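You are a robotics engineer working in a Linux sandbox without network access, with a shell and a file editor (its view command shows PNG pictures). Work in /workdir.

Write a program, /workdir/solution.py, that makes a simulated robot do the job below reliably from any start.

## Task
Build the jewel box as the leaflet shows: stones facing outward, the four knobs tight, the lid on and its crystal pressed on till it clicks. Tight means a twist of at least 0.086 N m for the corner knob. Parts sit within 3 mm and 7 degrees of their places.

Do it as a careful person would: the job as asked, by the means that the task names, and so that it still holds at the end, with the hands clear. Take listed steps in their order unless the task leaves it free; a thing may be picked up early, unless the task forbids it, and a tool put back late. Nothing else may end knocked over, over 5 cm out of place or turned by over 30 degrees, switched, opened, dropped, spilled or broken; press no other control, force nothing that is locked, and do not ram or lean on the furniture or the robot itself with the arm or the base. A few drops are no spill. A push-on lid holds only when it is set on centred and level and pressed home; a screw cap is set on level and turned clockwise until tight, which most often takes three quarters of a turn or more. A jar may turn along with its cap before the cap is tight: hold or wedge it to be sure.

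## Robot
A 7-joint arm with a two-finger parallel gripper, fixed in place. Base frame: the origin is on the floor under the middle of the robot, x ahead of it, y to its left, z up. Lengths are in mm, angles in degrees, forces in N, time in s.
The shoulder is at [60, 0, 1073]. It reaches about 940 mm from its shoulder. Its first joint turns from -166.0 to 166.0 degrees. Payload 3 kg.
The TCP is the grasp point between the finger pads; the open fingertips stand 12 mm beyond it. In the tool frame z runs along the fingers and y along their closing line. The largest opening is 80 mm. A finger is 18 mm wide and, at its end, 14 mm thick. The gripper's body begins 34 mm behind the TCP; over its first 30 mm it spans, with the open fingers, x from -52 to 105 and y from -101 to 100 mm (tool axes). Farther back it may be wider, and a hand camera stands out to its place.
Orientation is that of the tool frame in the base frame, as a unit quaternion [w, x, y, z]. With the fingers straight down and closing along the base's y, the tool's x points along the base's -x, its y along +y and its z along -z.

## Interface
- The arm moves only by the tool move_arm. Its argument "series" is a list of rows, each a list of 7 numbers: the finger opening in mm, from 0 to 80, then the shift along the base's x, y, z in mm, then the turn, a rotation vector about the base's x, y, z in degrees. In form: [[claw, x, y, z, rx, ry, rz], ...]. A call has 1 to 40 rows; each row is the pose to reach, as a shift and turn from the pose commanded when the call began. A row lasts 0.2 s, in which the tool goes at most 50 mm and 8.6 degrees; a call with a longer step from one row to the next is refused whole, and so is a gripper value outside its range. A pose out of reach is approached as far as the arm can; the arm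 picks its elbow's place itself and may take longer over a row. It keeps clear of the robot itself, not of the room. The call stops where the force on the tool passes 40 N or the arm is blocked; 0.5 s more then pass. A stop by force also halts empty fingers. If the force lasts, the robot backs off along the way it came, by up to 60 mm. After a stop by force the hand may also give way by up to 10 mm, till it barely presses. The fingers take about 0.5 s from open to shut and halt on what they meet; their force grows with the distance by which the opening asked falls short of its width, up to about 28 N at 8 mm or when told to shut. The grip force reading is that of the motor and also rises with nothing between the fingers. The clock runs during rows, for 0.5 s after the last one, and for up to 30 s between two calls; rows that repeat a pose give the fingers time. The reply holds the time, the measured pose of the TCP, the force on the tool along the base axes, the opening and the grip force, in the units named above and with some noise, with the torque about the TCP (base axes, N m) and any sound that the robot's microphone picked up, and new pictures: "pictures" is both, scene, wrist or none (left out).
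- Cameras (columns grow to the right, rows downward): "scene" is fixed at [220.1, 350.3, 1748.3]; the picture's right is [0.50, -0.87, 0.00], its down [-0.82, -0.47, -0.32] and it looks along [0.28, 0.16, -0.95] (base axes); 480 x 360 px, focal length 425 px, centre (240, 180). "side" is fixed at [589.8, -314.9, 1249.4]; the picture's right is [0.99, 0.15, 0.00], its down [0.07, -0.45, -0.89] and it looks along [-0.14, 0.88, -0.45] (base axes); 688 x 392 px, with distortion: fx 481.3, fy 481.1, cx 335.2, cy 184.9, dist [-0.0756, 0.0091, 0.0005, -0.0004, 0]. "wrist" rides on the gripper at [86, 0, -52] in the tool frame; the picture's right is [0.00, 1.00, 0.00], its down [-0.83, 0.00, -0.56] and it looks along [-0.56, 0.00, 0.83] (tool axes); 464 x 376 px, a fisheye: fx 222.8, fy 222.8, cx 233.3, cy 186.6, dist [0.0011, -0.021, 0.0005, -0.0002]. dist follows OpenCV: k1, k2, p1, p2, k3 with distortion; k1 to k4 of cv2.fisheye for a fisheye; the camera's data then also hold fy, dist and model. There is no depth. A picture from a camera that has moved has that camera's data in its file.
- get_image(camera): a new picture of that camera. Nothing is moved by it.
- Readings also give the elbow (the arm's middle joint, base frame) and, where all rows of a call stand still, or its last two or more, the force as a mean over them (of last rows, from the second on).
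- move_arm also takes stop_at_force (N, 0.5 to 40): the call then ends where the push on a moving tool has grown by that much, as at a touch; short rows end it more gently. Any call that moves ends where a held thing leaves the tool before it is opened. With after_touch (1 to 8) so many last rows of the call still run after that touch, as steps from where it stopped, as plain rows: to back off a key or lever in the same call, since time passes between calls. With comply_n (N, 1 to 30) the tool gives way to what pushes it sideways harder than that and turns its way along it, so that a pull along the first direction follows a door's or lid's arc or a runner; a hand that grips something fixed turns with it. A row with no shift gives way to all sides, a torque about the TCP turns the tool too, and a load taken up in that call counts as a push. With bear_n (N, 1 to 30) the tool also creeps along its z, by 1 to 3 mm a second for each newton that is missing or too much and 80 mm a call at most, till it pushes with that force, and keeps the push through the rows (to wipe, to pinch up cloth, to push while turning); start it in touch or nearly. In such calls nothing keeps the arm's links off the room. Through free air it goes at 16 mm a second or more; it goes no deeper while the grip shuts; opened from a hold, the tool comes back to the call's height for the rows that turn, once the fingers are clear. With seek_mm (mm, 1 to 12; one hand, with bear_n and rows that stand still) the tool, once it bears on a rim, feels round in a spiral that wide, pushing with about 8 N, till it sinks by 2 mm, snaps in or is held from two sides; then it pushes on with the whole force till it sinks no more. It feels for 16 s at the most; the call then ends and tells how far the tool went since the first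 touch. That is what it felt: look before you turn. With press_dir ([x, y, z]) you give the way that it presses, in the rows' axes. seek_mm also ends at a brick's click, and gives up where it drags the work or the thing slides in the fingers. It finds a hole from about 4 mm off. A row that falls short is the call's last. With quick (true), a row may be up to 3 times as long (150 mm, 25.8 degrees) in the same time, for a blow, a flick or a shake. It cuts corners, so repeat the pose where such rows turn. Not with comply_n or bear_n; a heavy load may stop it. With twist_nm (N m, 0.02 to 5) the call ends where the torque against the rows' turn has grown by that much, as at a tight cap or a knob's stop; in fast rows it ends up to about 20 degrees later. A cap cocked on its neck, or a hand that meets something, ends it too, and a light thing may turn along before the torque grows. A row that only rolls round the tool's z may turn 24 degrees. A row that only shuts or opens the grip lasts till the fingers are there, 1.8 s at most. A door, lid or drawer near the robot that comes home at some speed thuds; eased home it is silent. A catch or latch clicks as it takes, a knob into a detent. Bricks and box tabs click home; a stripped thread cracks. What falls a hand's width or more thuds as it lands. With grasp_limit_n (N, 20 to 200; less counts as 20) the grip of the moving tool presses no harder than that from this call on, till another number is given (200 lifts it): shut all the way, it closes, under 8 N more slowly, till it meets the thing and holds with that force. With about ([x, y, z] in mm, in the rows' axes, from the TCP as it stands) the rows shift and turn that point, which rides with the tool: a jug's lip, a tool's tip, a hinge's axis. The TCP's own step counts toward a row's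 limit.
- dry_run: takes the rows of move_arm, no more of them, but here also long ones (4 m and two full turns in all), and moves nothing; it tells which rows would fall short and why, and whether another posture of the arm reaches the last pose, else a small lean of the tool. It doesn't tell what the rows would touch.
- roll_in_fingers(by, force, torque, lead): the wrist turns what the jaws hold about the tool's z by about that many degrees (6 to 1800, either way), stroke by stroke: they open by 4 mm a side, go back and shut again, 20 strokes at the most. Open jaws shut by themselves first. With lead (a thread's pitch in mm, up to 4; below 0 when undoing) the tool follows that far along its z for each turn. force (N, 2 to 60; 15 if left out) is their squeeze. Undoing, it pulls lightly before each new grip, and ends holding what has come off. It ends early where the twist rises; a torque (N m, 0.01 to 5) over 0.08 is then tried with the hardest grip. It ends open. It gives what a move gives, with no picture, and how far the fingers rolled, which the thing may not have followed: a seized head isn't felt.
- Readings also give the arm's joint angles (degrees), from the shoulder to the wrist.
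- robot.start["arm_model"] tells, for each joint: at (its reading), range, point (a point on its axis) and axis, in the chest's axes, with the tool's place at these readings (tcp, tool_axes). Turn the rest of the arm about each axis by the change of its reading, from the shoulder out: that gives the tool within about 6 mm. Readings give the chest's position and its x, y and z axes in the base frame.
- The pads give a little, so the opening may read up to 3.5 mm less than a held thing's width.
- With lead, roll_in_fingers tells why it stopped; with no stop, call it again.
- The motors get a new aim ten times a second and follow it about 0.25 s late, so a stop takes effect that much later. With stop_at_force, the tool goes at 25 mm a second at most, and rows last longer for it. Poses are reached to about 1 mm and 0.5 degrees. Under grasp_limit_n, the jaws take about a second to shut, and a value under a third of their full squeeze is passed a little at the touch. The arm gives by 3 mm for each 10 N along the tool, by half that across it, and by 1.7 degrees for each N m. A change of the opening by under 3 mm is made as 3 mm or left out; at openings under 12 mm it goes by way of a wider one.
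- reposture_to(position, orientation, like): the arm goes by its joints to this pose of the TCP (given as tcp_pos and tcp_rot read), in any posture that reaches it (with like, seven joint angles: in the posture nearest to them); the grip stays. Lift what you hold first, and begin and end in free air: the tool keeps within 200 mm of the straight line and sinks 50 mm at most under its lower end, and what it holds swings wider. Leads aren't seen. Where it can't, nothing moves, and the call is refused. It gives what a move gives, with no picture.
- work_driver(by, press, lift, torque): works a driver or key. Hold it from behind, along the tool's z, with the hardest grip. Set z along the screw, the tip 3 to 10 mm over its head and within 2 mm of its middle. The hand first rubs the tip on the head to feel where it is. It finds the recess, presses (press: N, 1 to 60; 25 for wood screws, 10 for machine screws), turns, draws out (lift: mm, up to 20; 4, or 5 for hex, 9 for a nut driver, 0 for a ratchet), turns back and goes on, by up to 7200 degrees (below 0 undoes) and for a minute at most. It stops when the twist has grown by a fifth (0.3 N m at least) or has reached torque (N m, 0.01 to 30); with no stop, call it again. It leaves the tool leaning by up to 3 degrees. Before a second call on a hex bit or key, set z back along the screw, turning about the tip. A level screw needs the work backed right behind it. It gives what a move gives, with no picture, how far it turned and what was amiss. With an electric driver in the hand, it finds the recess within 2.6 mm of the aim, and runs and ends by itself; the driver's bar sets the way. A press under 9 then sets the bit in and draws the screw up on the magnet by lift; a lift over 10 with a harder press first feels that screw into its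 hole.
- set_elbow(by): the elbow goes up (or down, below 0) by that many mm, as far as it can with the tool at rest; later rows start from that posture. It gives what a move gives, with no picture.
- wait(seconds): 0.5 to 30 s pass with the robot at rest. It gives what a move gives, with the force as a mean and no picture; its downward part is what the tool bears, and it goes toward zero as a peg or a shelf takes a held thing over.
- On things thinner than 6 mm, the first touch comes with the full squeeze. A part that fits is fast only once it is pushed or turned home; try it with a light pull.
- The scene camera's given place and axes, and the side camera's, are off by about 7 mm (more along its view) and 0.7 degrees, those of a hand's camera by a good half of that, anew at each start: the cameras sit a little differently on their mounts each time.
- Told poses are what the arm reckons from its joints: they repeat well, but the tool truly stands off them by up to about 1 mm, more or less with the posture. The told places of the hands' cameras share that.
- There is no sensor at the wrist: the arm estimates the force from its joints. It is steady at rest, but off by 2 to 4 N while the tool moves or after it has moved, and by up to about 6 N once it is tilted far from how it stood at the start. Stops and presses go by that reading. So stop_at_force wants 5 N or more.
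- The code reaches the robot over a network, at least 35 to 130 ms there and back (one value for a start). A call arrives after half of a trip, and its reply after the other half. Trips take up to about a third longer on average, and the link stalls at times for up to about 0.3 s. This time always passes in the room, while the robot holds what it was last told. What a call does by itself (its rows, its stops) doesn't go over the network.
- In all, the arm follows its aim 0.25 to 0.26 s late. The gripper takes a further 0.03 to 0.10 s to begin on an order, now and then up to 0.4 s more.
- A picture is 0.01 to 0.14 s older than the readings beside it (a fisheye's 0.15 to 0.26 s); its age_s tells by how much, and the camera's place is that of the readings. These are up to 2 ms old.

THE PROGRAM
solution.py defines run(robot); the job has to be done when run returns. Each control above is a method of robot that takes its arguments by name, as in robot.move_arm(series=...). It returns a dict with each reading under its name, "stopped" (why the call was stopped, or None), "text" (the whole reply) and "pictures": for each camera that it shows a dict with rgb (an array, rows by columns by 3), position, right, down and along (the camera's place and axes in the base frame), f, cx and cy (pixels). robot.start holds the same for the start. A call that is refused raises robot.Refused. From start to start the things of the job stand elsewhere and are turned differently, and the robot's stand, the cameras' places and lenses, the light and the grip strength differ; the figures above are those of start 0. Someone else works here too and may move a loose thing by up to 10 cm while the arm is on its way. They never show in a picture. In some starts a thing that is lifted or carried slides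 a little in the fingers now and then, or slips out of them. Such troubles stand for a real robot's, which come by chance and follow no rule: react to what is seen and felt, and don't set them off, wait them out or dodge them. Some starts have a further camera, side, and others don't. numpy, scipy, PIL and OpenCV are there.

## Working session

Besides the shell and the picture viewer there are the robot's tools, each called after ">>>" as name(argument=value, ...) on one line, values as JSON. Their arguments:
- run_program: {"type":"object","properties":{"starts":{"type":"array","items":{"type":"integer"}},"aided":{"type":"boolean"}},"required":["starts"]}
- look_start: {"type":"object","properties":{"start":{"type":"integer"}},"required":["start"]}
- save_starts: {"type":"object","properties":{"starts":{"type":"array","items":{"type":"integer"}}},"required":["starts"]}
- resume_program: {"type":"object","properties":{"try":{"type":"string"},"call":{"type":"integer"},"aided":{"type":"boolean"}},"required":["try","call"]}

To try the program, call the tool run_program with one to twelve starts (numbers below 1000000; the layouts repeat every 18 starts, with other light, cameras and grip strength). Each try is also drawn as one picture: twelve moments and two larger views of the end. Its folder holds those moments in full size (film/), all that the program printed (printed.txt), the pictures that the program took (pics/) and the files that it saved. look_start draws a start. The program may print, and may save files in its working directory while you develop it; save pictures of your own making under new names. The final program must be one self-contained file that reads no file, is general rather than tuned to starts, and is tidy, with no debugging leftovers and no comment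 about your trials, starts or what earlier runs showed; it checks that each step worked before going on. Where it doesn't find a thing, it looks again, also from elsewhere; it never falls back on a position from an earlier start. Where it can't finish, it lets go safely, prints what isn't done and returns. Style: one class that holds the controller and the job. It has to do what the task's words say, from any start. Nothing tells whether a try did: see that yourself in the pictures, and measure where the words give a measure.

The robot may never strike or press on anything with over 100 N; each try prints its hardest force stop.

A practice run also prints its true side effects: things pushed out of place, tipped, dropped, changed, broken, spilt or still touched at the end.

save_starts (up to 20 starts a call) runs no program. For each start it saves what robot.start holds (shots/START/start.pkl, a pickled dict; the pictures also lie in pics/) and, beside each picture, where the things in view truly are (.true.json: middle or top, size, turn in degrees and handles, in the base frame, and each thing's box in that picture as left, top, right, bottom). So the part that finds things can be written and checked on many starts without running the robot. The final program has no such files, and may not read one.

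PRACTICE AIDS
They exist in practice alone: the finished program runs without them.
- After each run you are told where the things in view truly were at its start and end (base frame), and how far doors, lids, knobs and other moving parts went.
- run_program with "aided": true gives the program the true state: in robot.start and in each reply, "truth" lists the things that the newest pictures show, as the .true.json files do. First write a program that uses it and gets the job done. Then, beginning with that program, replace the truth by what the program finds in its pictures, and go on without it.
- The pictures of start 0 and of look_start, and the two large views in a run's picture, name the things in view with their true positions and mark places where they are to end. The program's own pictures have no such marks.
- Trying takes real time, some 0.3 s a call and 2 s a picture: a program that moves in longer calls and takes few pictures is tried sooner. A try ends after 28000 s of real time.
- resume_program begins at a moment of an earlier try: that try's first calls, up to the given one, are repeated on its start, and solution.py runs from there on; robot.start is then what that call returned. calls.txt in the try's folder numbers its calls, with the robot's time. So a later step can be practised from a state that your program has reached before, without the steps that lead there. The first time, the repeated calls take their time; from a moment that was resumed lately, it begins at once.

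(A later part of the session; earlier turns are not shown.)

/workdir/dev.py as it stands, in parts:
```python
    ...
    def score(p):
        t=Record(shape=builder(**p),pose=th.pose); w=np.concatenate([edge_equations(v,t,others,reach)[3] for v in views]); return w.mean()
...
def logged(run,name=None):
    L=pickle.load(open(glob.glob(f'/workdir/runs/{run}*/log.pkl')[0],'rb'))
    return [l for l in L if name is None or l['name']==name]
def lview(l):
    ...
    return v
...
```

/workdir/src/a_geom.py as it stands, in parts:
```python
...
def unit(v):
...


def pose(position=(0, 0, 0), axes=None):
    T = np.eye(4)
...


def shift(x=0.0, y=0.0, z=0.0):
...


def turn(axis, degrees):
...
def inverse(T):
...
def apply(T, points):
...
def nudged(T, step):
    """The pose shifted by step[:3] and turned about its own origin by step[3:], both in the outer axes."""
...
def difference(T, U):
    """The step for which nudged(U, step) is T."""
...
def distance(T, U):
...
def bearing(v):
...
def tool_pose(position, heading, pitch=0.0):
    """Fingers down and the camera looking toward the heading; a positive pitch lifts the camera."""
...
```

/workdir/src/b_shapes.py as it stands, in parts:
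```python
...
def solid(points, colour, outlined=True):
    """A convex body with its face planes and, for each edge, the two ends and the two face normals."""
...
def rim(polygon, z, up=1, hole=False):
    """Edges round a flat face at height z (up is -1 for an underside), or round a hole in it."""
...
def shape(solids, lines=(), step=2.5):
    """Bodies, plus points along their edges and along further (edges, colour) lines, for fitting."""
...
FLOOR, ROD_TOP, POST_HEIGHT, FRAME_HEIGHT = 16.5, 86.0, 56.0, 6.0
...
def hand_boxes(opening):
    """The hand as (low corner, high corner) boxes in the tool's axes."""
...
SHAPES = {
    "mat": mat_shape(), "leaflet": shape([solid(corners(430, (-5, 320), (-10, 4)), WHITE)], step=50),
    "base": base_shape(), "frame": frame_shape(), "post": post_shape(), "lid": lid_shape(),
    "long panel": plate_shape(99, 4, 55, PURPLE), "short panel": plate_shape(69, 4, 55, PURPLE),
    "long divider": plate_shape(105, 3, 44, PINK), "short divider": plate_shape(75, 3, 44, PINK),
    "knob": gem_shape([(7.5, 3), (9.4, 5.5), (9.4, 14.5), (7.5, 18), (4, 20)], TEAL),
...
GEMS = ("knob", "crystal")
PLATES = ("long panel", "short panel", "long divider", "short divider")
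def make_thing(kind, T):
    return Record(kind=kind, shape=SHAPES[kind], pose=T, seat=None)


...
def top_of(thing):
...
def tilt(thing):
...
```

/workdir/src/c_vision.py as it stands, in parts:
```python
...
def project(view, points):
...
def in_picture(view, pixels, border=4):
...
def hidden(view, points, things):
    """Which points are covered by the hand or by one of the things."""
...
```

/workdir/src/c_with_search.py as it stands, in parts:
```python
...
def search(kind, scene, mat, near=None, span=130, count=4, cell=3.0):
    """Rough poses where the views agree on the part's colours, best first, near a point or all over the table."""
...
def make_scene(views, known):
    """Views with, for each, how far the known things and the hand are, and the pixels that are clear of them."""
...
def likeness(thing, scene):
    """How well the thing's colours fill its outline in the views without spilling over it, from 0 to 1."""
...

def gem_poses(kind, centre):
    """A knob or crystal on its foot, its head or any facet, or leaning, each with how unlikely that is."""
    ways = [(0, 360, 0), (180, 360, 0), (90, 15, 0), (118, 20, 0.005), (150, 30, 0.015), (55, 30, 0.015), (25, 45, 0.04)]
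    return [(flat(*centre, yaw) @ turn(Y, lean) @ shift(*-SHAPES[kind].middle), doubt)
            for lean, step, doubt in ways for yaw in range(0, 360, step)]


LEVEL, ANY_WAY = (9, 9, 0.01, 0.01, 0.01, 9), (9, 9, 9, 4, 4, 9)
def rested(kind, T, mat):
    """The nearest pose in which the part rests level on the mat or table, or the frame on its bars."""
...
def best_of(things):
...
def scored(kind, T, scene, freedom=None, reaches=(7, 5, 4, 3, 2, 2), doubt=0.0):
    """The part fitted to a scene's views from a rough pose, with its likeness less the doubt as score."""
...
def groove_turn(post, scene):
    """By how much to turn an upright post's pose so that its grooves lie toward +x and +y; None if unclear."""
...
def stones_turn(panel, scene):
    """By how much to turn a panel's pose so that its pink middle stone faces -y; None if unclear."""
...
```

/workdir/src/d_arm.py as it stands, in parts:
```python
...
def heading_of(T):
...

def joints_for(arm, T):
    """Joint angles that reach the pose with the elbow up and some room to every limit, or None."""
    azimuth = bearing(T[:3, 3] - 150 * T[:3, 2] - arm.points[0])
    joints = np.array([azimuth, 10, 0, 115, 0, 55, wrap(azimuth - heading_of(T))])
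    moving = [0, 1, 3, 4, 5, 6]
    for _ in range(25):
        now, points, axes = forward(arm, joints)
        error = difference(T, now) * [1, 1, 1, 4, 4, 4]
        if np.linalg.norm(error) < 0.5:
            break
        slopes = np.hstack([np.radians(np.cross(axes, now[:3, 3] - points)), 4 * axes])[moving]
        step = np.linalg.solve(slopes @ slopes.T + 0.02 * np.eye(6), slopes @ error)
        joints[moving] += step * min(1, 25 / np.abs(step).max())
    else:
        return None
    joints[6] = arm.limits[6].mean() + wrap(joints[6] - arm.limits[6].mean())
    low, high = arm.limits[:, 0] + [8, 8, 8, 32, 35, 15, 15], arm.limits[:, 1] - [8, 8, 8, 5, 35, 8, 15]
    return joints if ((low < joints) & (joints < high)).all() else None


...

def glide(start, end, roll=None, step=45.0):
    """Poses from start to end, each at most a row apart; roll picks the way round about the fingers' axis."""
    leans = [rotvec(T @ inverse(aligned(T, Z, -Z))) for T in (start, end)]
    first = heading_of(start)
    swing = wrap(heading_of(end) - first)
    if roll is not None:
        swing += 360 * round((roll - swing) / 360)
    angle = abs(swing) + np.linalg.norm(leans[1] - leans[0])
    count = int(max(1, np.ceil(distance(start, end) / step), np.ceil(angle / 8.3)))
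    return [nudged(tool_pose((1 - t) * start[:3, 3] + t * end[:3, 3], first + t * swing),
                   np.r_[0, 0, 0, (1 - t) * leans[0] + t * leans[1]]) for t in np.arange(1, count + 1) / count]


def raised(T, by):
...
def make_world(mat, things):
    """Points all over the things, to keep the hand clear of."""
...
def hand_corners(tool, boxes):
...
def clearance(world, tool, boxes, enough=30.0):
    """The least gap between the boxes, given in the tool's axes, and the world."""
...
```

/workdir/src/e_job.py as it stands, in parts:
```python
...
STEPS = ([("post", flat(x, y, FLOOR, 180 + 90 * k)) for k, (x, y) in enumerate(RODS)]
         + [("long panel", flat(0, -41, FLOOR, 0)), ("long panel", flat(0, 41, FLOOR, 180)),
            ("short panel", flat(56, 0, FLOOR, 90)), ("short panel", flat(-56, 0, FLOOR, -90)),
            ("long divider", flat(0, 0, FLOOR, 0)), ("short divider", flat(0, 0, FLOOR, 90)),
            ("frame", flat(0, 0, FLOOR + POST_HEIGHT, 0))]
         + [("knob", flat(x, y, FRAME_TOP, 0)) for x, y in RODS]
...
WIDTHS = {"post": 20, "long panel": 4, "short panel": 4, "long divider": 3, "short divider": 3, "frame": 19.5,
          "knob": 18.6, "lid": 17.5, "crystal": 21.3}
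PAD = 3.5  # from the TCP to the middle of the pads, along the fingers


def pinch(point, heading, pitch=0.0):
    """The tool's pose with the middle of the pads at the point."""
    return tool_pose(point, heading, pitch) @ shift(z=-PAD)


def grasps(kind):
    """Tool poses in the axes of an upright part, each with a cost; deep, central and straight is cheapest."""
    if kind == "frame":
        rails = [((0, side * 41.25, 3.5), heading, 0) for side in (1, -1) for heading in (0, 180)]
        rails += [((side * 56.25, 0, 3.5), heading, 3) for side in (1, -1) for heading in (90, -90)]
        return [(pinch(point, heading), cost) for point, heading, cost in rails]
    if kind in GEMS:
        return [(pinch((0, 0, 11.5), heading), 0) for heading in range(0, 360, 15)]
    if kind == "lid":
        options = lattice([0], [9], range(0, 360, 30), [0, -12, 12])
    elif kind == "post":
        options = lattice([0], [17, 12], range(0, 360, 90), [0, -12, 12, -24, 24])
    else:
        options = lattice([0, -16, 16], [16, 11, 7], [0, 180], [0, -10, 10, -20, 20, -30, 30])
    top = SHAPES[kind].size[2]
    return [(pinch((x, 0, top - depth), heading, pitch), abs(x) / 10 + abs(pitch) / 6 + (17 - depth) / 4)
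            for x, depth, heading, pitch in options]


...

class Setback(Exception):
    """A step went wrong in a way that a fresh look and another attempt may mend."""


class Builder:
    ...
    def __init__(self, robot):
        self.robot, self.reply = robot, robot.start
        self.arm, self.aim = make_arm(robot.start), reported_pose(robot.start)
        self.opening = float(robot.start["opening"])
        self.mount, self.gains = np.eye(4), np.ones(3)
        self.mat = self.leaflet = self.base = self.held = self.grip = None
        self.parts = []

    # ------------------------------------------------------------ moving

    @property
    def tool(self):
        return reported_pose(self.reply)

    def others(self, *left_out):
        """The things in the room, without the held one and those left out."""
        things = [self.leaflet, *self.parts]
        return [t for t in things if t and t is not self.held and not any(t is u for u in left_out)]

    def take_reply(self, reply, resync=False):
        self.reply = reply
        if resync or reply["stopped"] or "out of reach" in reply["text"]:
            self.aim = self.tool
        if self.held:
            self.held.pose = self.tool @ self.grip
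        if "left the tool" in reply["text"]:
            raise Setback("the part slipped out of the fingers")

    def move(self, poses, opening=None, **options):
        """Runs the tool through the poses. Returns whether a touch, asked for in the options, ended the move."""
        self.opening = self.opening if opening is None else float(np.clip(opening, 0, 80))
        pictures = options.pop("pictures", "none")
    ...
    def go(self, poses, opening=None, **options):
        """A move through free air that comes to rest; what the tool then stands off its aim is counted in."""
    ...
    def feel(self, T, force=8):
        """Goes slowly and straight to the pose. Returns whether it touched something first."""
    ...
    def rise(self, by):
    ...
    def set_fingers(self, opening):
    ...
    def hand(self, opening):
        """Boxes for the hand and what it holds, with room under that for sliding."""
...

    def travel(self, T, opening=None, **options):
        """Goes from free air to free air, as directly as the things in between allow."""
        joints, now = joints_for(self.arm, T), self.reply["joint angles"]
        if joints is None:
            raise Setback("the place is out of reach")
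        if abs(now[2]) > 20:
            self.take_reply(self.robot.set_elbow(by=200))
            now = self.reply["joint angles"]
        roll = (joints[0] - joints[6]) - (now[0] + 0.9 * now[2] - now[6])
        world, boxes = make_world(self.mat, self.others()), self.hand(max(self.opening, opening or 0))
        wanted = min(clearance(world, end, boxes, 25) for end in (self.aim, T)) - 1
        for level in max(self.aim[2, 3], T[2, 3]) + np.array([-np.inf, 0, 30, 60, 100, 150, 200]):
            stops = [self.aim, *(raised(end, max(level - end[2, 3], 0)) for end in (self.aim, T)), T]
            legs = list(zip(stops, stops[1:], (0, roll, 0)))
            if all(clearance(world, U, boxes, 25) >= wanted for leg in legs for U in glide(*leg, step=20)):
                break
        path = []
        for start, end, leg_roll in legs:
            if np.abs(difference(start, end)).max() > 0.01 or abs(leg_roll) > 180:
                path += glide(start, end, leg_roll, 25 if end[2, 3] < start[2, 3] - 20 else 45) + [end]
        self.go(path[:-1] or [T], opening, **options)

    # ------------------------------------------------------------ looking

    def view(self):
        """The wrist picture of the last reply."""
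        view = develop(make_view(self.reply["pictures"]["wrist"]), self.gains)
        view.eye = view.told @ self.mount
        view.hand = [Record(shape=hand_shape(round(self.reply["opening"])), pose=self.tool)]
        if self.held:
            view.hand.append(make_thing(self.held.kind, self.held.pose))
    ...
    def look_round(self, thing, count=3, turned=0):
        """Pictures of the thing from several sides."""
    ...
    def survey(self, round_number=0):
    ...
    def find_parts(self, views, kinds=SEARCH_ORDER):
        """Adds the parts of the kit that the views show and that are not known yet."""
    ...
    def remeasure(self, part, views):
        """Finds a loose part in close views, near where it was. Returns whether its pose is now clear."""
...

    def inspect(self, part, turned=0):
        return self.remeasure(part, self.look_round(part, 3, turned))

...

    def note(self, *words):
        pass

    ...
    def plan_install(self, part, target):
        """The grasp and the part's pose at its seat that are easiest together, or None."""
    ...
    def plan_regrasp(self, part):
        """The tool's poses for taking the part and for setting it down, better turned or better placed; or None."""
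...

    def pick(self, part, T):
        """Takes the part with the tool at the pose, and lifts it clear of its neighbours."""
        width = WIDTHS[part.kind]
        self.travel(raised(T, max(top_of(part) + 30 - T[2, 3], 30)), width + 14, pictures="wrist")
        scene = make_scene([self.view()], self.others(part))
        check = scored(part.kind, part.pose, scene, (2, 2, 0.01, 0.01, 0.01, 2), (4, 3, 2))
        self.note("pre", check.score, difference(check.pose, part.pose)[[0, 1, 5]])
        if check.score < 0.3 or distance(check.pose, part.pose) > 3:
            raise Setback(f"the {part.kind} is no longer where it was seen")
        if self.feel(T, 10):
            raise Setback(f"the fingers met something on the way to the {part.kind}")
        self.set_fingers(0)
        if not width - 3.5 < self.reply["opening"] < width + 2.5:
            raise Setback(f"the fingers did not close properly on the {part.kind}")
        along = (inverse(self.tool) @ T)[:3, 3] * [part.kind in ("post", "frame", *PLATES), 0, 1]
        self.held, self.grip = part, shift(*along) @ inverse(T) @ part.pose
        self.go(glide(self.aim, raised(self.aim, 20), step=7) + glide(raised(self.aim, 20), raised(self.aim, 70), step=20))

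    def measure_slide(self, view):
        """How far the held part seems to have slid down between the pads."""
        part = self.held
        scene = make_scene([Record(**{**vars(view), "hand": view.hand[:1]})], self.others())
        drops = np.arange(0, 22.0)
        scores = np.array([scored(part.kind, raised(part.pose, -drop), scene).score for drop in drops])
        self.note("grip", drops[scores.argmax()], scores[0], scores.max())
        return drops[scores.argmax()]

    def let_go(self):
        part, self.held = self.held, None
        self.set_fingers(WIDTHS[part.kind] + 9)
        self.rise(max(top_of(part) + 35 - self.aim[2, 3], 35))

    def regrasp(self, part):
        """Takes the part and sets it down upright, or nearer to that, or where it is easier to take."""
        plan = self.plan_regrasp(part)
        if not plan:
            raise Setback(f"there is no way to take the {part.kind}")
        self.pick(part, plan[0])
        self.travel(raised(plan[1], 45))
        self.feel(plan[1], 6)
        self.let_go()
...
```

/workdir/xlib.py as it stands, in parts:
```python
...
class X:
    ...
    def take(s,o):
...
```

```bash
cd /workdir && mkdir -p old && cp -r src old/src_ctx2 && python - <<'EOF'
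import re
s=open('src/e_job.py').read()
head=s[:s.index('class Setback')]
open('src/e_job.py','w').write(head.rstrip('\n')+'\n')
rest=s[s.index('class Setback'):]
open('src/f_builder.py','w').write('\n\n'+rest)
EOF
python - <<'EOF'
p='/workdir/src/f_builder.py'
s=open(p).read()
def sub(a,b,count=1):
    global s
    assert a in s, a
    s=s.replace(a,b,count)

sub('''        self.mat = self.leaflet = self.base = self.held = self.grip = None
        self.parts = []
''','''        self.mat = self.leaflet = self.base = self.held = self.grip = self.taken_from = None
        self.parts, self.heard = [], ""
''')
sub('''    def others(self, *left_out):''','''    @property
    def mounted(self):
        return [part for part in self.parts if part.seat is not None]

    def others(self, *left_out):''')
sub('''        self.reply = reply
        if resync or reply["stopped"] or "out of reach" in reply["text"]:
            self.aim = self.tool
        if self.held:
            self.held.pose = self.tool @ self.grip
        if "left the tool" in reply["text"]:
            raise Setback("the part slipped out of the fingers")
''','''        self.reply = reply
        self.heard += str(reply.get("heard", ""))
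        if resync or reply["stopped"] or "out of reach" in reply["text"]:
            self.aim = self.tool
        if self.held:
            self.held.pose = self.tool @ self.grip
            if "left the tool" in reply["text"] or reply["opening"] < EMPTY:
                part, self.held = self.held, None
                part.pose = rested(part.kind, part.pose, self.mat)
                raise Setback(f"the {part.kind} slipped out of the fingers")
''')
a=s.index('    def travel(self'); b=s.index('    # ------------------------------------------------------------ looking')
s=s[:a]+'''    def route(self, T, roll, boxes):
        """The legs of the lowest way to the pose that stays clear of things and within reach; else the best one."""
        world, best = make_world(self.mat, self.others()), (-np.inf, None)
        wanted = min(clearance(world, end, boxes, 25) for end in (self.aim, T)) - 1
        for level in max(self.aim[2, 3], T[2, 3]) + np.array([-np.inf, 0, 30, 60, 100, 150, 200]):
            start, end = (raised(U, max(level - U[2, 3], 0)) for U in (self.aim, T))
            halfway = glide(start, end, roll, count=2)[0]
            for swerve in (0, 70, -70):
                bend = shift(*swerve * unit((halfway[:3, 3] - self.arm.points[0]) * [1, 1, 0])) @ halfway
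                across = [(start, bend, roll / 2), (bend, end, roll / 2)] if swerve else [(start, end, roll)]
                legs = [(self.aim, start, 0), *across, (end, T, 0)]
                margin = min(clearance(world, U, boxes, 25) for leg in legs for U in glide(*leg, step=20)) - wanted
                if margin > best[0]:
                    passed = [U for leg in legs for U in glide(*leg)][:-1:2]
                    margin = min(margin, 0) - 4 * any(joints_for(self.arm, U, 0.3) is None for U in passed)
                if margin > best[0]:
                    best = margin, legs
                if margin >= 0:
                    return legs
        self.note("route", best[0], wanted)
        if best[0] + wanted < 0:
            raise Setback("there is no free way for the hand")
        return best[1]

    def travel(self, T, opening=None, **options):
        """Goes from free air to free air, as directly as the things in between allow."""
        joints = joints_for(self.arm, T)
        if joints is None:
            raise Setback("the place is out of reach")
        if abs(self.reply["joint angles"][2]) > 20:
            self.take_reply(self.robot.set_elbow(by=200))
        now = self.reply["joint angles"]
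        roll = (joints[0] - joints[6]) - (now[0] + 0.9 * now[2] - now[6])
        path = []
        for start, end, leg_roll in self.route(T, roll, self.hand(max(self.opening, opening or 0))):
            if np.abs(difference(start, end)).max() > 0.01 or abs(leg_roll) > 180:
                path += glide(start, end, leg_roll, 25 if end[2, 3] < start[2, 3] - 20 else 45) + [end]
        self.go(path[:-1] or [T], opening, **options)

'''+s[b:]
a=s.index('    def inspect(self'); b=s.index('    def note(self')
s=s[:a]+'''    def box_at(self, T, scene, freedom, reaches):
        """The base with all that is mounted on it, fitted to a scene from a rough pose, with its likeness as score."""
        box = joined(self.base, self.mounted)
        box.pose = T
        fit(box, scene.views, scene.known, freedom, reaches)
        box.score = likeness(box, scene)
        return box

    def place_base(self, T):
        self.base.pose = T
        for part in self.mounted:
            part.pose = T @ part.seat

    def check_base(self, views):
        """Corrects the base's pose from close views. Returns whether it still stands about where it did."""
        slight = (2, 2, 0.01, 0.01, 0.01, 1)
        box = self.box_at(self.base.pose, make_scene(views, self.others(self.base, *self.mounted)), slight, (5, 3))
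        trial = make_thing("base", box.pose)
        quality = fit(trial, views, self.others(self.base), slight, (3, 3, 2, 2))
        self.note("base", box.score, quality, difference(trial.pose, self.base.pose)[[0, 1, 5]])
        if box.score < 0.4 or quality < 0.2:
            return False
        self.place_base(trial.pose)
        return True

    def find_base(self):
        """Finds the base again after it has been moved."""
        for attempt in range(3):
            views = self.survey(attempt - 1) if attempt else self.look_round(self.base)
            scene = make_scene(views, self.others(self.base, *self.mounted))
            rim_level = make_thing("mat", raised(self.mat.pose, FLOOR + POST_HEIGHT))
            guesses = [self.base.pose, *search("base", scene, self.mat, count=2), *search("frame", scene, rim_level, count=2)]
            boxes = [self.box_at(rested("base", T @ turn(Z, yaw), self.mat), scene, LEVEL, (9, 7, 5, 4, 3, 2))
                     for T in guesses for yaw in (0, 180)]
            box = max(boxes, key=lambda box: box.score + 0.01 * (box.pose[:3, 0] @ self.base.pose[:3, 0]))
            if box.score > 0.4:
                self.place_base(box.pose)
                if self.check_base(self.look_round(self.base)):
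                    return
        raise Setback("the base is not to be found")

    def take_stock(self, round_number):
        """Surveys the table, forgets the loose parts that are no longer where they were, and finds missing ones."""
        views = self.survey(round_number)
        if not self.check_base(views):
            self.find_base()
        for part in self.others(self.leaflet, self.base, *self.mounted):
            scene = make_scene(views, self.others(part))
            if exposure(part, scene) > 0.3 and likeness(part, scene) < 0.2:
                self.forget(part)
        self.find_parts(views)

    def forget(self, part):
        self.parts = [other for other in self.parts if other is not part]

    def fetch(self, kind):
        """A loose part of the kind, freshly measured from close by."""
        for round_number in range(4):
            loose = [part for part in self.parts if part.kind == kind and part.seat is None]
            if loose:
                part = min(loose, key=lambda p: (tilt(p) > 20, distance(p.pose, self.base.pose)))
                if any(self.remeasure(part, self.look_round(part, 3, turned)) for turned in (0, 50)):
                    return part
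                self.forget(part)
            self.take_stock(round_number)
        raise Setback(f"no {kind} is to be found")

'''+s[b:]
a=s.index('    def pick(self')
s=s[:a]+'''    def pick(self, part, T):
        """Takes the part with the tool at the pose, and lifts it clear of its neighbours."""
        width = WIDTHS[part.kind]
        self.travel(raised(T, max(top_of(part) + 30 - T[2, 3], 30)), width + 14, pictures="wrist")
        scene = make_scene([self.view()], self.others(part))
        check = scored(part.kind, part.pose, scene, (2, 2, 0.01, 0.01, 0.01, 2), (4, 3, 2))
        self.note("pre", check.score, exposure(part, scene), difference(check.pose, part.pose)[[0, 1, 5]])
        if exposure(part, scene) > 0.6 and (check.score < 0.25 or distance(check.pose, part.pose) > 3):
            raise Setback(f"the {part.kind} is no longer where it was seen")
        if self.feel(T, 10):
            raise Setback(f"the fingers met something on the way to the {part.kind}")
        self.set_fingers(0)
        if not max(width - 3.5, EMPTY) < self.reply["opening"] < width + 2.5:
            raise Setback(f"the fingers did not close properly on the {part.kind}")
        along = (inverse(self.tool) @ T)[:3, 3] * [part.kind in ("post", "frame", *PLATES), 0, 1]
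        self.held, self.grip, self.taken_from = part, shift(*along) @ inverse(T) @ part.pose, T
        self.go(glide(self.aim, raised(self.aim, 20), step=7) + glide(raised(self.aim, 20), raised(self.aim, 70), step=20))

    def measure_slide(self):
        """Corrects the grip by how far the held part has slid down between the pads, as the last picture shows it."""
        part, view = self.held, self.view()
        view.hand = view.hand[:1]
        scene = make_scene([view], self.others())
        drops = np.arange(0, 22.0)
        scores = np.array([scored(part.kind, raised(part.pose, -drop), scene).score for drop in drops])
        self.note("grip", drops[scores.argmax()], scores[0], scores.max())
        if part.kind not in PLATES and scores.max() > scores[0] + 0.04:
            part.pose = raised(part.pose, -drops[scores.argmax()])
            self.grip = inverse(self.tool) @ part.pose

    def let_go(self):
        part, self.held = self.held, None
        self.set_fingers(WIDTHS[part.kind] + 9)
        self.rise(max(top_of(part) + 35 - self.aim[2, 3], 35))

    def set_down(self, T):
        """Sets the held part down with the tool at the pose, or higher where it touches sooner."""
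        self.travel(raised(T, 70 if T is self.taken_from else 45))
        self.feel(T, 6)
        self.let_go()

    def regrasp(self, part):
        """Takes the part and sets it down upright, or nearer to that, or where it is easier to take."""
        plan = self.plan_regrasp(part)
        if not plan:
            raise Setback(f"there is no way to take the {part.kind}")
        self.pick(part, plan[0])
        self.set_down(plan[1])

    def free_hand(self):
        """Brings the hand into free air, and puts what it holds back where it came from."""
        self.aim = self.tool
        if not self.held and self.opening == 0:
            self.set_fingers(self.reply["opening"] + 10)
        self.rise(np.clip(self.mat.pose[2, 3] + 190 - self.aim[2, 3], 5, 70))
        if self.held:
            self.set_down(self.taken_from)

    # ------------------------------------------------------------ mounting

    def carry_to(self, seat):
        """Brings the held part over its seat, with the grip and the base measured afresh."""
        height = max(map(top_of, [self.base, *self.mounted])) + 28 - (self.base.pose @ seat)[2, 3]
        for _ in range(2):
            self.travel(raised(self.base.pose @ seat, height) @ inverse(self.grip), pictures="wrist")
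            self.measure_slide()
            if self.check_base([self.view()]):
                return self.go([raised(self.base.pose @ seat, height) @ inverse(self.grip)])
            self.find_base()
        raise Setback("the base does not stay in its place")

    def lower(self, seat):
        """Lowers the held part until it bears on something. Returns how far it is then short of its seat."""
        level = (self.base.pose @ seat)[2, 3]
        self.feel(raised(self.aim, level - 8 - self.held.pose[2, 3]))
        if self.held.pose[2, 3] - level > SEATED + RIDE.get(self.held.kind, 0) and self.held.kind not in PLATES:
            self.move([self.aim], pictures="wrist")
            self.measure_slide()
        self.note("lower", self.held.pose[2, 3] - level, difference(self.held.pose, self.base.pose @ seat)[[0, 1, 5]], self.reply["wrist_force"])
        return self.held.pose[2, 3] - level

    def insert(self, seat):
        """Lowers the held part into its seat, feeling round for the way where it stands on a rim."""
        gap, before, enough = self.lower(seat), np.inf, SEATED + RIDE.get(self.held.kind, 0)
        while enough < gap < before - 2:
            self.move([self.aim] * 3, bear_n=9, seek_mm=4, press_dir=[0, 0, -1])
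            self.note("seek", self.reply["text"][-400:])
            gap, before = self.lower(seat), gap
        if gap > (22 if self.held.kind in PLATES else enough):
            raise Setback(f"the {self.held.kind} does not go into its place")
        return gap

    def probe(self, part, T):
        """How far over its seat a plate stands, felt on its top edge with the shut fingers of a tool turned like T."""
        touch = raised(T, top_of(part) - hand_corners(T, hand_boxes(0))[:, 2].min())
        self.go(glide(self.aim, raised(touch, 28)), 0)
        self.feel(raised(touch, -5))
        height = self.tool[2, 3] - touch[2, 3]
        self.rise(40)
        self.note("probe", height)
        return height

    def roll(self, degrees, torque):
        """Turns the knob between the fingers. Returns whether it got as stiff as the torque."""
        self.opening = WIDTHS["knob"] + 10
        self.take_reply(self.robot.roll_in_fingers(by=degrees, torque=torque, lead=np.sign(degrees) * 1.0), resync=True)
        self.note("roll", self.reply.get("fingers rolled"), self.reply["stopped"], self.tool[2, 3], self.heard[-30:])
        return "torque" in (self.reply["stopped"] or "")

    def knob_height(self, knob):
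        """Looks how far over its seat the knob between the open fingers sits on its rod; None if it is not there."""
        self.move([self.aim] * 2, pictures="wrist")
        scene = make_scene([self.view()], self.others(knob))
        best = best_of([scored("knob", raised(knob.pose, by), scene, (1, 1, 3, 0.01, 0.01, 0.01), (3, 2, 2)) for by in (0, 5)])
        self.note("height", best.score, best.pose[2, 3] - knob.pose[2, 3])
        return best.pose[2, 3] - knob.pose[2, 3] if best.score > 0.45 else None

    def tighten(self, knob):
        """Screws down a knob that sits on its rod until the twist shows it tight, twice over."""
        def grip_pose(height):
            return pinch(apply(knob.pose, (0, 0, 12 + height)), heading_of(self.aim))

        if distance(self.aim, grip_pose(0)) > 30:
            outward = bearing(knob.pose[:3, 3] - self.arm.points[0])
            self.travel(pinch(apply(knob.pose, (0, 0, 55)), outward + 45), WIDTHS["knob"] + 12)
            self.feel(grip_pose(RIDE["knob"]))
        for _ in range(5):
            height = self.knob_height(knob)
            if height is None:
                knob.seat = None
                raise Setback("the knob is not on its rod")
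            self.feel(grip_pose(np.clip(height - 1, 0, RIDE["knob"])))
            if self.roll(1800, KNOB_TWIST) and self.roll(90, KNOB_TWIST):
                height = self.knob_height(knob)
                if height is not None and height < 3.5:
                    knob.fast = True
                    return self.rise(50)
                self.roll(-400, 2 * KNOB_TWIST)
        raise Setback("the knob does not get tight")

    def press(self, crystal):
        """Presses on the crystal's top with shut fingers, harder each time, until it clicks."""
        outward = bearing(crystal.pose[:3, 3] - self.arm.points[0])
        touch = tool_pose((*crystal.pose[:2, 3], top_of(crystal) + 12), outward + 45)
        self.travel(raised(touch, 30), 0)
        self.feel(raised(touch, -5), 6)
        for force in (20, 26, 32):
            pressed = self.aim
            self.move(glide(pressed, raised(pressed, -14), step=0.7), stop_at_force=force)
            self.go(glide(self.aim, pressed, step=5))
            if "snap" in self.heard:
                break
        self.rise(50)

    def verify(self, part, sure):
        """Looks at a part that has been put in; sure tells that it was felt to be down in its seat."""
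        views = self.look_round(self.base, 2)
        if not self.check_base(views):
            self.find_base()
            views = self.look_round(self.base, 2)
        scene = make_scene(views, self.others(part))
        found = scored(part.kind, part.pose, scene, (2, 2, 4, 1, 1, 2), (4, 3, 2, 2))
        wrong_way = (groove_turn(part, scene) if part.kind == "post" else
                     stones_turn(part, scene) if part.kind.endswith("panel") else 0)
        self.note("verify", sure, found.score, difference(found.pose, part.pose), wrong_way)
        if not sure or wrong_way or found.score < (0.15 if part.kind in PLATES else 0.35):
            part.pose, part.seat = found.pose @ turn(Z, wrong_way or 0), None
            raise Setback(f"the {part.kind} does not sit as it should")

    def bring(self, kind, seat):
        """Takes a part of the kind and puts it into the seat. Returns it and whether it was felt to be down."""
        for _ in range(6):
            part = self.fetch(kind)
            plan = self.plan_install(part, self.base.pose @ seat) if tilt(part) < 20 else None
            if plan:
                break
            self.regrasp(part)
        else:
            raise Setback(f"the {kind} does not come to stand")
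        grasp, seat = plan[0], seat @ plan[1]
        self.pick(part, part.pose @ grasp)
        self.carry_to(seat)
        self.heard = ""
        gap = self.insert(seat)
        if kind == "crystal":
            self.move([self.aim] * 8, bear_n=30)
            self.note("press", self.held.pose[2, 3] - (self.base.pose @ seat)[2, 3], self.heard)
        if kind == "knob":
            self.held = None
        else:
            self.let_go()
        part.seat, part.pose, part.fast = seat, self.base.pose @ seat, kind not in GEMS
        if kind == "knob":
            self.roll(150, KNOB_TWIST)
        return part, kind not in PLATES or gap < SEATED or abs(self.probe(part, part.pose @ grasp)) < SEATED

    def part_in(self, kind, seat):
        return next((part for part in self.mounted if part.kind == kind and distance(part.seat, seat) < 1), None)

    def mount_part(self, kind, seat):
        """One step of the leaflet, taken up from wherever it has got to."""
        part, sure = self.part_in(kind, seat), True
        if not part:
            part, sure = self.bring(kind, seat)
        if kind == "knob" and not part.fast:
            self.tighten(part)
        self.verify(part, sure)
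        if kind == "crystal":
            if "snap" not in self.heard:
                self.press(part)
                self.verify(part, True)
            if "snap" not in self.heard:
                raise Setback("the crystal does not click")
            part.fast = True

    def persist(self, action, *arguments):
        """Tries the action until it goes through, with the hand freed after each setback."""
        for attempt in range(ATTEMPTS):
            try:
                if attempt and self.mat:
                    self.free_hand()
                return action(*arguments)
            except (Setback, self.robot.Refused) as setback:
                self.note("SETBACK", setback, self.reply["tcp_pos"], self.reply["joint angles"], self.reply["text"][-200:])
                print(f"Setback: {setback}.")
        raise Setback("too many setbacks")

    def build(self):
        try:
            self.persist(self.prepare)
            for kind, seat in STEPS:
                self.persist(self.mount_part, kind, seat)
            self.persist(self.rise, 80)
            print("The jewel box is built.")
        except Setback:
            left = [kind for kind, seat in STEPS if not ((part := self.part_in(kind, seat)) and part.fast)]
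            print("Not done: " + ", ".join(left) + ".")
            self.give_up()

    def give_up(self):
        """Lets go of what is held, as gently as it still can, and lifts the hand."""
        try:
            self.persist(self.free_hand)
        except Setback:
            if self.held:
                self.feel(raised(self.aim, self.mat.pose[2, 3] - self.aim[2, 3]), 6)
                self.let_go()
'''
open(p,'w').write(s)

p='/workdir/src/e_job.py'
s=open(p).read()
sub('''PAD = 3.5  # from the TCP to the middle of the pads, along the fingers
''','''PAD = 3.5  # from the TCP to the middle of the pads, along the fingers
EMPTY = 1.2  # shut fingers that read less hold nothing
SEATED = 2.5  # a part that stops no farther over its seat is down
RIDE = {"knob": 6.0}  # how far over its seat a part stands before its thread takes
KNOB_TWIST = 0.12  # N m, well over the 0.086 that counts as tight
ATTEMPTS = 6
''')
sub('''        rails += [((side * 56.25, 0, 3.5), heading, 3) for side in (1, -1) for heading in (90, -90)]
        return [(pinch(point, heading), cost) for point, heading, cost in rails]
''','''        rails += [((side * 56.25, 0, 3.5), heading, 3) for side in (1, -1) for heading in (90, -90)]
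        return [(raised(pinch(point, heading), by), cost + by) for point, heading, cost in rails for by in (0, 5.5)]
''')
open(p,'w').write(s)

p='/workdir/src/d_arm.py'
s=open(p).read()
sub('''def joints_for(arm, T):
    """Joint angles that reach the pose with the elbow up and some room to every limit, or None."""''','''def joints_for(arm, T, caution=1.0):
    """Joint angles that reach the pose with the elbow up and some room to every limit, or None."""''')
sub('''    low, high = arm.limits[:, 0] + [8, 8, 8, 32, 35, 15, 15], arm.limits[:, 1] - [8, 8, 8, 5, 35, 8, 15]
''','''    low, high = arm.limits.T + caution * np.array([[8, 8, 8, 32, 35, 15, 15], [-8, -8, -8, -5, -35, -8, -15]])
''')
sub('def glide(start, end, roll=None, step=45.0):','def glide(start, end, roll=None, step=45.0, count=None):')
sub('    count = int(max(1,','    count = count or int(max(1,')
open(p,'w').write(s)

p='/workdir/src/b_shapes.py'
s=open(p).read()
sub('''    return Record(kind=kind, shape=SHAPES[kind], pose=T, seat=None)
''','''    """A part; once it is mounted, seat is its pose on the base and fast tells that it holds there."""
    return Record(kind=kind, shape=SHAPES[kind], pose=T, seat=None, fast=False)


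@functools.lru_cache(maxsize=2)
def joined_shape(seats):
    bodies = [solid(apply(np.reshape(seat, (4, 4)), body.points), body.colour, body.outlined)
              for kind, seat in seats for body in SHAPES[kind].solids]
    return shape(SHAPES["base"].solids + bodies, step=4)


def joined(base, parts):
    """The base and the parts mounted on it as one thing."""
    return Record(shape=joined_shape(tuple((part.kind, tuple(part.seat.flat)) for part in parts)), pose=base.pose)
''')
open(p,'w').write(s)

p='/workdir/src/c_with_search.py'
s=open(p).read()
sub('''def gem_poses(''','''def exposure(thing, scene):
    """The share of the thing that the most telling of the views shows."""
    points = apply(thing.pose, thing.shape.cloud[::3])
    return max(np.mean(in_picture(view, project(view, points)) & ~hidden(view, points, scene.known)) for view in scene.views)


def gem_poses(''')
open(p,'w').write(s)
EOF
cat > t12.py <<'EOF'
from dev import *
# check_base statistics on logged carry views: true pose against displaced ones
class B(Builder):
    def __init__(s): pass
    def note(s,*w): s.w=w
rng=np.random.default_rng(0)
for run in ('012_start0','012_start3'):
    S=pickle.load(open(f'runs/{run}/states.pkl','rb')); L=logged(run)
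    for k in sorted(S):
        ls=[l for l in L if l['name'].endswith(':%d'%k) and any(h for _,_,h in l['things'])]
        if not ls: continue
        l=ls[-1]; v=lview(l); out=[]
        for d in (0,4,10,10,20,20,40,40,80):
            b=B(); b.held=None; b.leaflet=make_thing('leaflet',S[k]['leaflet']); b.parts=[]
            for (kind,T,h),(_,_,seat) in zip(l['things'][1:],S[k]['parts']):
                p=make_thing(kind,T); p.seat=seat; b.parts.append(p)
                if h: b.held=p; v.hand=v.hand[:1]+[p]
            b.base=b.parts[0]; a=rng.uniform(0,6.28); T0=b.base.pose
            b.place_base(shift(d*np.cos(a),d*np.sin(a))@T0)
            t=time.time(); ok=b.check_base([v]); t=time.time()-t
            out.append('%.2f/%.2f%s'%(b.w[1],b.w[2],'(%.1f)'%distance(b.base.pose,T0) if ok else ''))
        print(l['name'],*out,'%.1fs'%t)
EOF
python t12.py
```

```text
post:0 0.90/0.54(0.2) 0.91/0.54(0.3) 0.73/0.26(6.5) 0.74/0.25(6.2) 0.55/0.09 0.54/0.06 0.49/0.20(40.0) 0.35/0.05 0.13/0.03 0.1s
post:1 0.93/0.62(0.4) 0.92/0.62(0.4) 0.67/0.22(6.9) 0.68/0.22(9.9) 0.50/0.03 0.49/0.03 0.34/0.04 0.37/0.21 0.08/0.04 0.1s
post:2 0.85/0.49(0.7) 0.83/0.47(0.6) 0.73/0.31(6.5) 0.76/0.30(6.1) 0.51/0.03 0.52/0.05 0.30/0.18 0.26/0.08 0.05/0.05 0.1s
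post:3 0.85/0.52(0.1) 0.84/0.51(0.1) 0.69/0.26(9.0) 0.68/0.26(7.6) 0.59/0.17 0.46/0.22(19.7) 0.22/0.04 0.32/0.03 0.15/0.05 0.1s
long panel:4 0.87/0.50(0.2) 0.85/0.50(0.3) 0.66/0.09 0.67/0.20(7.7) 0.55/0.21(18.9) 0.44/0.14 0.31/0.21 0.25/0.17 0.07/0.02 0.1s
long panel:5 0.72/0.46(0.8) 0.71/0.49(0.7) 0.59/0.19 0.63/0.18 0.47/0.21(19.6) 0.45/0.06 0.18/0.04 0.27/0.07 0.09/0.05 0.1s
short panel:6 0.75/0.51(0.3) 0.74/0.51(0.2) 0.59/0.16 0.49/0.25(8.1) 0.41/0.05 0.44/0.06 0.15/0.07 0.21/0.04 0.08/0.09 0.1s
short panel:7 0.71/0.40(0.7) 0.71/0.41(0.8) 0.50/0.13 0.60/0.10 0.31/0.04 0.38/0.15 0.32/0.17 0.21/0.06 0.06/0.04 0.1s
long divider:8 0.60/0.43(0.4) 0.58/0.42(0.5) 0.41/0.10 0.43/0.08 0.31/0.12 0.36/0.10 0.20/0.10 0.16/0.07 0.05/0.03 0.1s
short divider:9 0.63/0.45(0.4) 0.63/0.45(0.7) 0.41/0.10 0.52/0.09 0.27/0.08 0.28/0.05 0.15/0.05 0.29/0.16 0.04/0.03 0.1s
frame:10 0.48/0.51(1.3) 0.46/0.33(2.4) 0.45/0.08 0.37/0.33 0.37/0.22 0.39/0.17 0.31/0.08 0.25/0.08 0.06/0.06 0.1s
knob:11 0.72/0.34(1.8) 0.72/0.32(1.8) 0.53/0.12 0.56/0.17 0.31/0.05 0.36/0.07 0.29/0.05 0.28/0.12 0.12/0.03 0.1s
knob:12 0.68/0.44(0.4) 0.67/0.48(0.4) 0.52/0.08 0.59/0.06 0.29/0.05 0.42/0.15 0.12/0.04 0.14/0.05 0.16/0.05 0.1s
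knob:13 0.73/0.55(0.5) 0.71/0.57(0.5) 0.65/0.26(10.0) 0.64/0.25(8.4) 0.36/0.10 0.30/0.05 0.25/0.06 0.28/0.07 0.10/0.04 0.1s
knob:14 0.69/0.44(0.2) 0.68/0.41(0.1) 0.53/0.25(9.2) 0.56/0.18 0.49/0.25(18.9) 0.50/0.10 0.17/0.04 0.36/0.05 0.07/0.06 0.1s
lid:15 0.71/0.59(0.7) 0.63/0.72(0.8) 0.57/0.63(9.6) 0.42/0.11 0.28/0.13 0.52/0.10 0.37/0.34 0.10/0.07 0.10/0.03 0.1s
crystal:16 0.83/0.72(0.9) 0.80/0.73(1.0) 0.62/0.44(10.0) 0.56/0.30(9.2) 0.31/0.04 0.35/0.46 0.19/0.08 0.32/0.08 0.25/0.03 0.1s
post:0 0.93/0.57(0.5) 0.93/0.57(0.5) 0.66/0.17 0.81/0.30(3.6) 0.60/0.20 0.59/0.23(20.3) 0.30/0.08 0.49/0.24(41.2) 0.17/0.09 0.1s
post:1 0.94/0.62(1.0) 0.93/0.62(1.0) 0.83/0.34(5.1) 0.82/0.37(2.3) 0.51/0.08 0.69/0.22(19.6) 0.48/0.21(42.4) 0.27/0.03 0.08/0.05 0.1s
post:2 0.93/0.58(0.2) 0.93/0.58(0.2) 0.76/0.31(5.2) 0.73/0.25(7.7) 0.50/0.08 0.52/0.20 0.32/0.04 0.32/0.04 0.10/0.04 0.1s
post:3 0.87/0.61(0.4) 0.87/0.61(0.4) 0.68/0.27(7.1) 0.62/0.26(8.4) 0.46/0.05 0.52/0.16 0.33/0.21 0.26/0.06 0.05/0.02 0.0s
long panel:4 0.85/0.54(0.5) 0.83/0.52(0.3) 0.64/0.11 0.64/0.11 0.41/0.09 0.37/0.03 0.22/0.10 0.21/0.04 0.07/0.03 0.0s
long panel:5 0.73/0.48(0.3) 0.72/0.47(0.3) 0.60/0.26(5.8) 0.52/0.24(8.1) 0.48/0.08 0.35/0.07 0.24/0.07 0.26/0.10 0.08/0.06 0.1s
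short panel:6 0.71/0.55(0.4) 0.71/0.55(0.4) 0.52/0.08 0.47/0.23(10.3) 0.45/0.19 0.32/0.19 0.12/0.07 0.13/0.07 0.05/0.05 0.1s
short panel:7 0.66/0.52(0.4) 0.65/0.54(0.3) 0.56/0.26(8.2) 0.44/0.10 0.43/0.21(18.2) 0.41/0.22(21.0) 0.20/0.08 0.20/0.08 0.11/0.06 0.1s
long divider:8 0.59/0.47(0.8) 0.58/0.47(0.9) 0.45/0.25(9.5) 0.45/0.19 0.34/0.07 0.31/0.09 0.24/0.10 0.20/0.07 0.07/0.06 0.1s
short divider:9 0.65/0.45(0.1) 0.61/0.48(0.3) 0.52/0.07 0.48/0.19 0.27/0.11 0.42/0.07 0.22/0.14 0.28/0.14 0.05/0.04 0.1s
frame:10 0.52/0.69(0.6) 0.51/0.49(0.7) 0.36/0.44 0.36/0.42 0.11/0.06 0.18/0.04 0.05/0.04 0.43/0.10 0.15/0.04 0.1s
knob:11 0.70/0.29(1.0) 0.66/0.25(1.4) 0.52/0.12 0.57/0.13 0.53/0.18 0.42/0.29(18.7) 0.17/0.06 0.18/0.04 0.11/0.06 0.1s
knob:12 0.62/0.41(0.6) 0.61/0.30(1.9) 0.44/0.06 0.53/0.07 0.45/0.05 0.41/0.06 0.13/0.11 0.34/0.05 0.04/0.06 0.1s
knob:13 0.75/0.60(0.5) 0.75/0.58(0.5) 0.66/0.32(7.7) 0.50/0.11 0.41/0.10 0.49/0.05 0.27/0.08 0.16/0.03 0.12/0.06 0.1s
```

```bash
cd /workdir && cat > ed.py <<'EOF'
class F:
    def __init__(s,p): s.p='/workdir/src/'+p; s.s=open(s.p).read()
    def sub(s,a,b):
        assert s.s.count(a)==1,(s.s.count(a),a); s.s=s.s.replace(a,b); s.w()
    def span(s,a,b,new):
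        i=s.s.index(a); j=s.s.index(b,i) if b else len(s.s); s.s=s.s[:i]+new+s.s[j:]; s.w()
    def w(s): open(s.p,'w').write(s.s)
EOF
python - <<'EOF'
from ed import F
f=F('f_builder.py')
f.span('    def check_base(','    def find_base(','''    def check_base(self, views, trust):
        """Whether the base stands where it did; if so, its pose is moved by the trusted share to where it is seen."""
        scene = make_scene(views, self.others(self.base, *self.mounted))
        box = joined(self.base, self.mounted)
        scores = []
        for aside in (shift(), shift(x=8), shift(x=-8), shift(y=8), shift(y=-8), turn(Z, 10), turn(Z, -10)):
            box.pose = self.base.pose @ aside
            scores.append(likeness(box, scene))
        seen = make_thing("base", self.base.pose)
        fit(seen, views, self.others(self.base), (2, 2, 0.01, 0.01, 0.01, 1), (5, 3, 2, 2))
        self.note("base", scores[0], max(scores[1:]), difference(seen.pose, self.base.pose)[[0, 1, 5]])
        if scores[0] < max(0.3, *scores[1:]) or distance(seen.pose, self.base.pose) > 3:
            return False
        self.place_base(nudged(self.base.pose, trust * difference(seen.pose, self.base.pose)))
        return True

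''')
f.sub('''    def box_at(self, T, scene, freedom, reaches):
        """The base with all that is mounted on it, fitted to a scene from a rough pose, with its likeness as score."""
        box = joined(self.base, self.mounted)
        box.pose = T
        fit(box, scene.views, scene.known, freedom, reaches)
''','''    def box_at(self, T, scene):
        """The base with all that is mounted on it, fitted to a scene from a rough pose, with its likeness as score."""
        box = joined(self.base, self.mounted)
        box.pose = rested("base", T, self.mat)
        fit(box, scene.views, scene.known, LEVEL, (9, 7, 5, 4, 3, 2))
''')
f.sub('''            boxes = [self.box_at(rested("base", T @ turn(Z, yaw), self.mat), scene, LEVEL, (9, 7, 5, 4, 3, 2))
                     for T in guesses for yaw in (0, 180)]
''','''            boxes = [self.box_at(T @ turn(Z, yaw), scene) for T in guesses for yaw in (0, 180)]
''')
f.sub('if self.check_base(self.look_round(self.base)):','if self.check_base(self.look_round(self.base), 1):')
f.sub('''        if not self.check_base(views):
            self.find_base()
        for part''','''        if not self.check_base(views, 0):
            self.find_base()
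        for part''')
f.sub('if self.check_base([self.view()]):','if self.check_base([self.view()], 0.3):')
f.sub('''        if not self.check_base(views):
            self.find_base()
            views''','''        if not self.check_base(views, 0.4):
            self.find_base()
            views''')
EOF
sed -i 's/ok=b.check_base(\[v\])/ok=b.check_base([v],1)/' t12.py && python t12.py | awk '{print}' | cut -c1-170
```

```text
post:0 0.90/0.79(0.2) 0.81/0.76 0.67/0.77 0.65/0.75 0.55/0.65 0.52/0.60 0.47/0.56 0.34/0.42 0.13/0.21 0.1s
post:1 0.92/0.77(0.4) 0.78/0.81 0.64/0.75 0.68/0.85 0.51/0.64 0.50/0.59 0.35/0.42 0.35/0.34(40.4) 0.08/0.12 0.1s
post:2 0.84/0.76(0.6) 0.73/0.74 0.64/0.72 0.72/0.81 0.50/0.57 0.50/0.59 0.29/0.36 0.26/0.29 0.06/0.10 0.1s
post:3 0.85/0.74(0.1) 0.77/0.77 0.65/0.78 0.63/0.76 0.54/0.68 0.46/0.58 0.22/0.25 0.32/0.42 0.12/0.19 0.1s
long panel:4 0.87/0.74(0.2) 0.77/0.78 0.62/0.76 0.64/0.85 0.52/0.66 0.43/0.57 0.31/0.37 0.25/0.29 0.06/0.12 0.1s
long panel:5 0.72/0.64(0.7) 0.64/0.66 0.56/0.70 0.61/0.72 0.46/0.56 0.43/0.51 0.18/0.23 0.27/0.34 0.08/0.12 0.1s
short panel:6 0.75/0.66(0.3) 0.68/0.71 0.56/0.68 0.47/0.69 0.39/0.48 0.41/0.50 0.16/0.22 0.21/0.27 0.08/0.12 0.1s
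short panel:7 0.71/0.61(0.7) 0.68/0.59 0.46/0.57 0.58/0.65 0.30/0.40 0.36/0.52 0.33/0.38 0.21/0.28 0.06/0.06 0.1s
long divider:8 0.60/0.53(0.4) 0.54/0.52 0.40/0.52 0.42/0.51 0.29/0.38 0.36/0.43 0.20/0.25 0.17/0.20 0.05/0.06 0.1s
short divider:9 0.63/0.55(0.4) 0.59/0.56(1.1) 0.39/0.56 0.50/0.58 0.27/0.34 0.28/0.35 0.15/0.19 0.28/0.32 0.04/0.06 0.1s
frame:10 0.47/0.48 0.46/0.44 0.45/0.46 0.38/0.46 0.37/0.41 0.38/0.40 0.31/0.34 0.25/0.32 0.06/0.09 0.1s
knob:11 0.70/0.67(1.7) 0.71/0.65(2.0) 0.51/0.63 0.56/0.69 0.31/0.41 0.35/0.46 0.29/0.36 0.27/0.32 0.12/0.17 0.2s
knob:12 0.68/0.63(0.4) 0.60/0.62 0.51/0.64 0.57/0.61 0.28/0.38 0.42/0.52 0.11/0.17 0.14/0.20 0.16/0.21 0.2s
knob:13 0.71/0.67(0.5) 0.61/0.73 0.59/0.69 0.63/0.75 0.35/0.48 0.30/0.43 0.24/0.28 0.27/0.31 0.10/0.14 0.1s
knob:14 0.68/0.62(0.2) 0.64/0.69 0.53/0.67 0.52/0.63 0.48/0.59 0.50/0.60 0.17/0.20 0.35/0.39 0.07/0.11 0.1s
lid:15 0.69/0.63(0.6) 0.57/0.71 0.52/0.63 0.40/0.59 0.28/0.52 0.52/0.59 0.37/0.41 0.10/0.12 0.10/0.12 0.2s
crystal:16 0.83/0.68(0.9) 0.73/0.75 0.59/0.75 0.53/0.77 0.31/0.44 0.34/0.47 0.19/0.24 0.31/0.33 0.24/0.28 0.2s
post:0 0.93/0.78(0.5) 0.80/0.80 0.64/0.78 0.68/0.79 0.59/0.65 0.57/0.65 0.30/0.35 0.50/0.59 0.15/0.19 0.1s
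post:1 0.91/0.77(1.0) 0.73/0.78 0.72/0.72 0.66/0.72 0.49/0.58 0.68/0.73 0.49/0.58 0.28/0.34 0.08/0.12 0.1s
post:2 0.93/0.77(0.2) 0.77/0.82 0.69/0.79 0.71/0.90 0.48/0.59 0.48/0.60 0.31/0.43 0.32/0.39 0.10/0.13 0.1s
post:3 0.87/0.75(0.3) 0.79/0.72 0.65/0.83 0.60/0.81 0.45/0.57 0.49/0.62 0.31/0.38 0.26/0.31 0.04/0.05 0.1s
long panel:4 0.84/0.73(0.4) 0.76/0.75 0.62/0.77 0.62/0.77 0.40/0.53 0.38/0.48 0.22/0.26 0.21/0.25 0.07/0.09 0.1s
long panel:5 0.72/0.64(0.3) 0.66/0.62 0.51/0.62 0.50/0.66 0.47/0.56 0.34/0.44 0.24/0.29 0.26/0.30 0.08/0.10 0.1s
short panel:6 0.71/0.61(0.4) 0.66/0.58 0.49/0.60 0.45/0.66 0.42/0.56 0.29/0.39 0.13/0.18 0.13/0.18 0.06/0.09 0.1s
short panel:7 0.66/0.58(0.4) 0.56/0.57 0.55/0.64 0.42/0.57 0.42/0.52 0.42/0.53 0.20/0.29 0.20/0.29 0.11/0.12 0.1s
long divider:8 0.59/0.52(0.8) 0.54/0.48 0.45/0.55 0.43/0.52 0.34/0.41 0.31/0.39 0.23/0.27 0.20/0.25 0.07/0.08 0.1s
short divider:9 0.65/0.56(0.1) 0.55/0.61 0.52/0.60 0.45/0.54 0.26/0.38 0.41/0.45 0.21/0.28 0.27/0.31 0.05/0.06 0.1s
frame:10 0.52/0.53 0.41/0.53 0.37/0.52 0.35/0.49 0.11/0.25 0.17/0.28 0.05/0.06 0.43/0.43(40.2) 0.14/0.18 0.1s
knob:11 0.69/0.64(0.7) 0.64/0.62(3.2) 0.52/0.62 0.56/0.63 0.53/0.60 0.41/0.53 0.16/0.21 0.18/0.29 0.11/0.12 0.3s
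knob:12 0.60/0.56(0.6) 0.61/0.62 0.44/0.57 0.51/0.59 0.45/0.51 0.42/0.47 0.13/0.17 0.34/0.36 0.05/0.07 0.1s
knob:13 0.73/0.68(0.5) 0.70/0.69 0.64/0.76 0.47/0.68 0.38/0.54 0.49/0.58 0.26/0.36 0.16/0.25 0.12/0.14 0.1s
```

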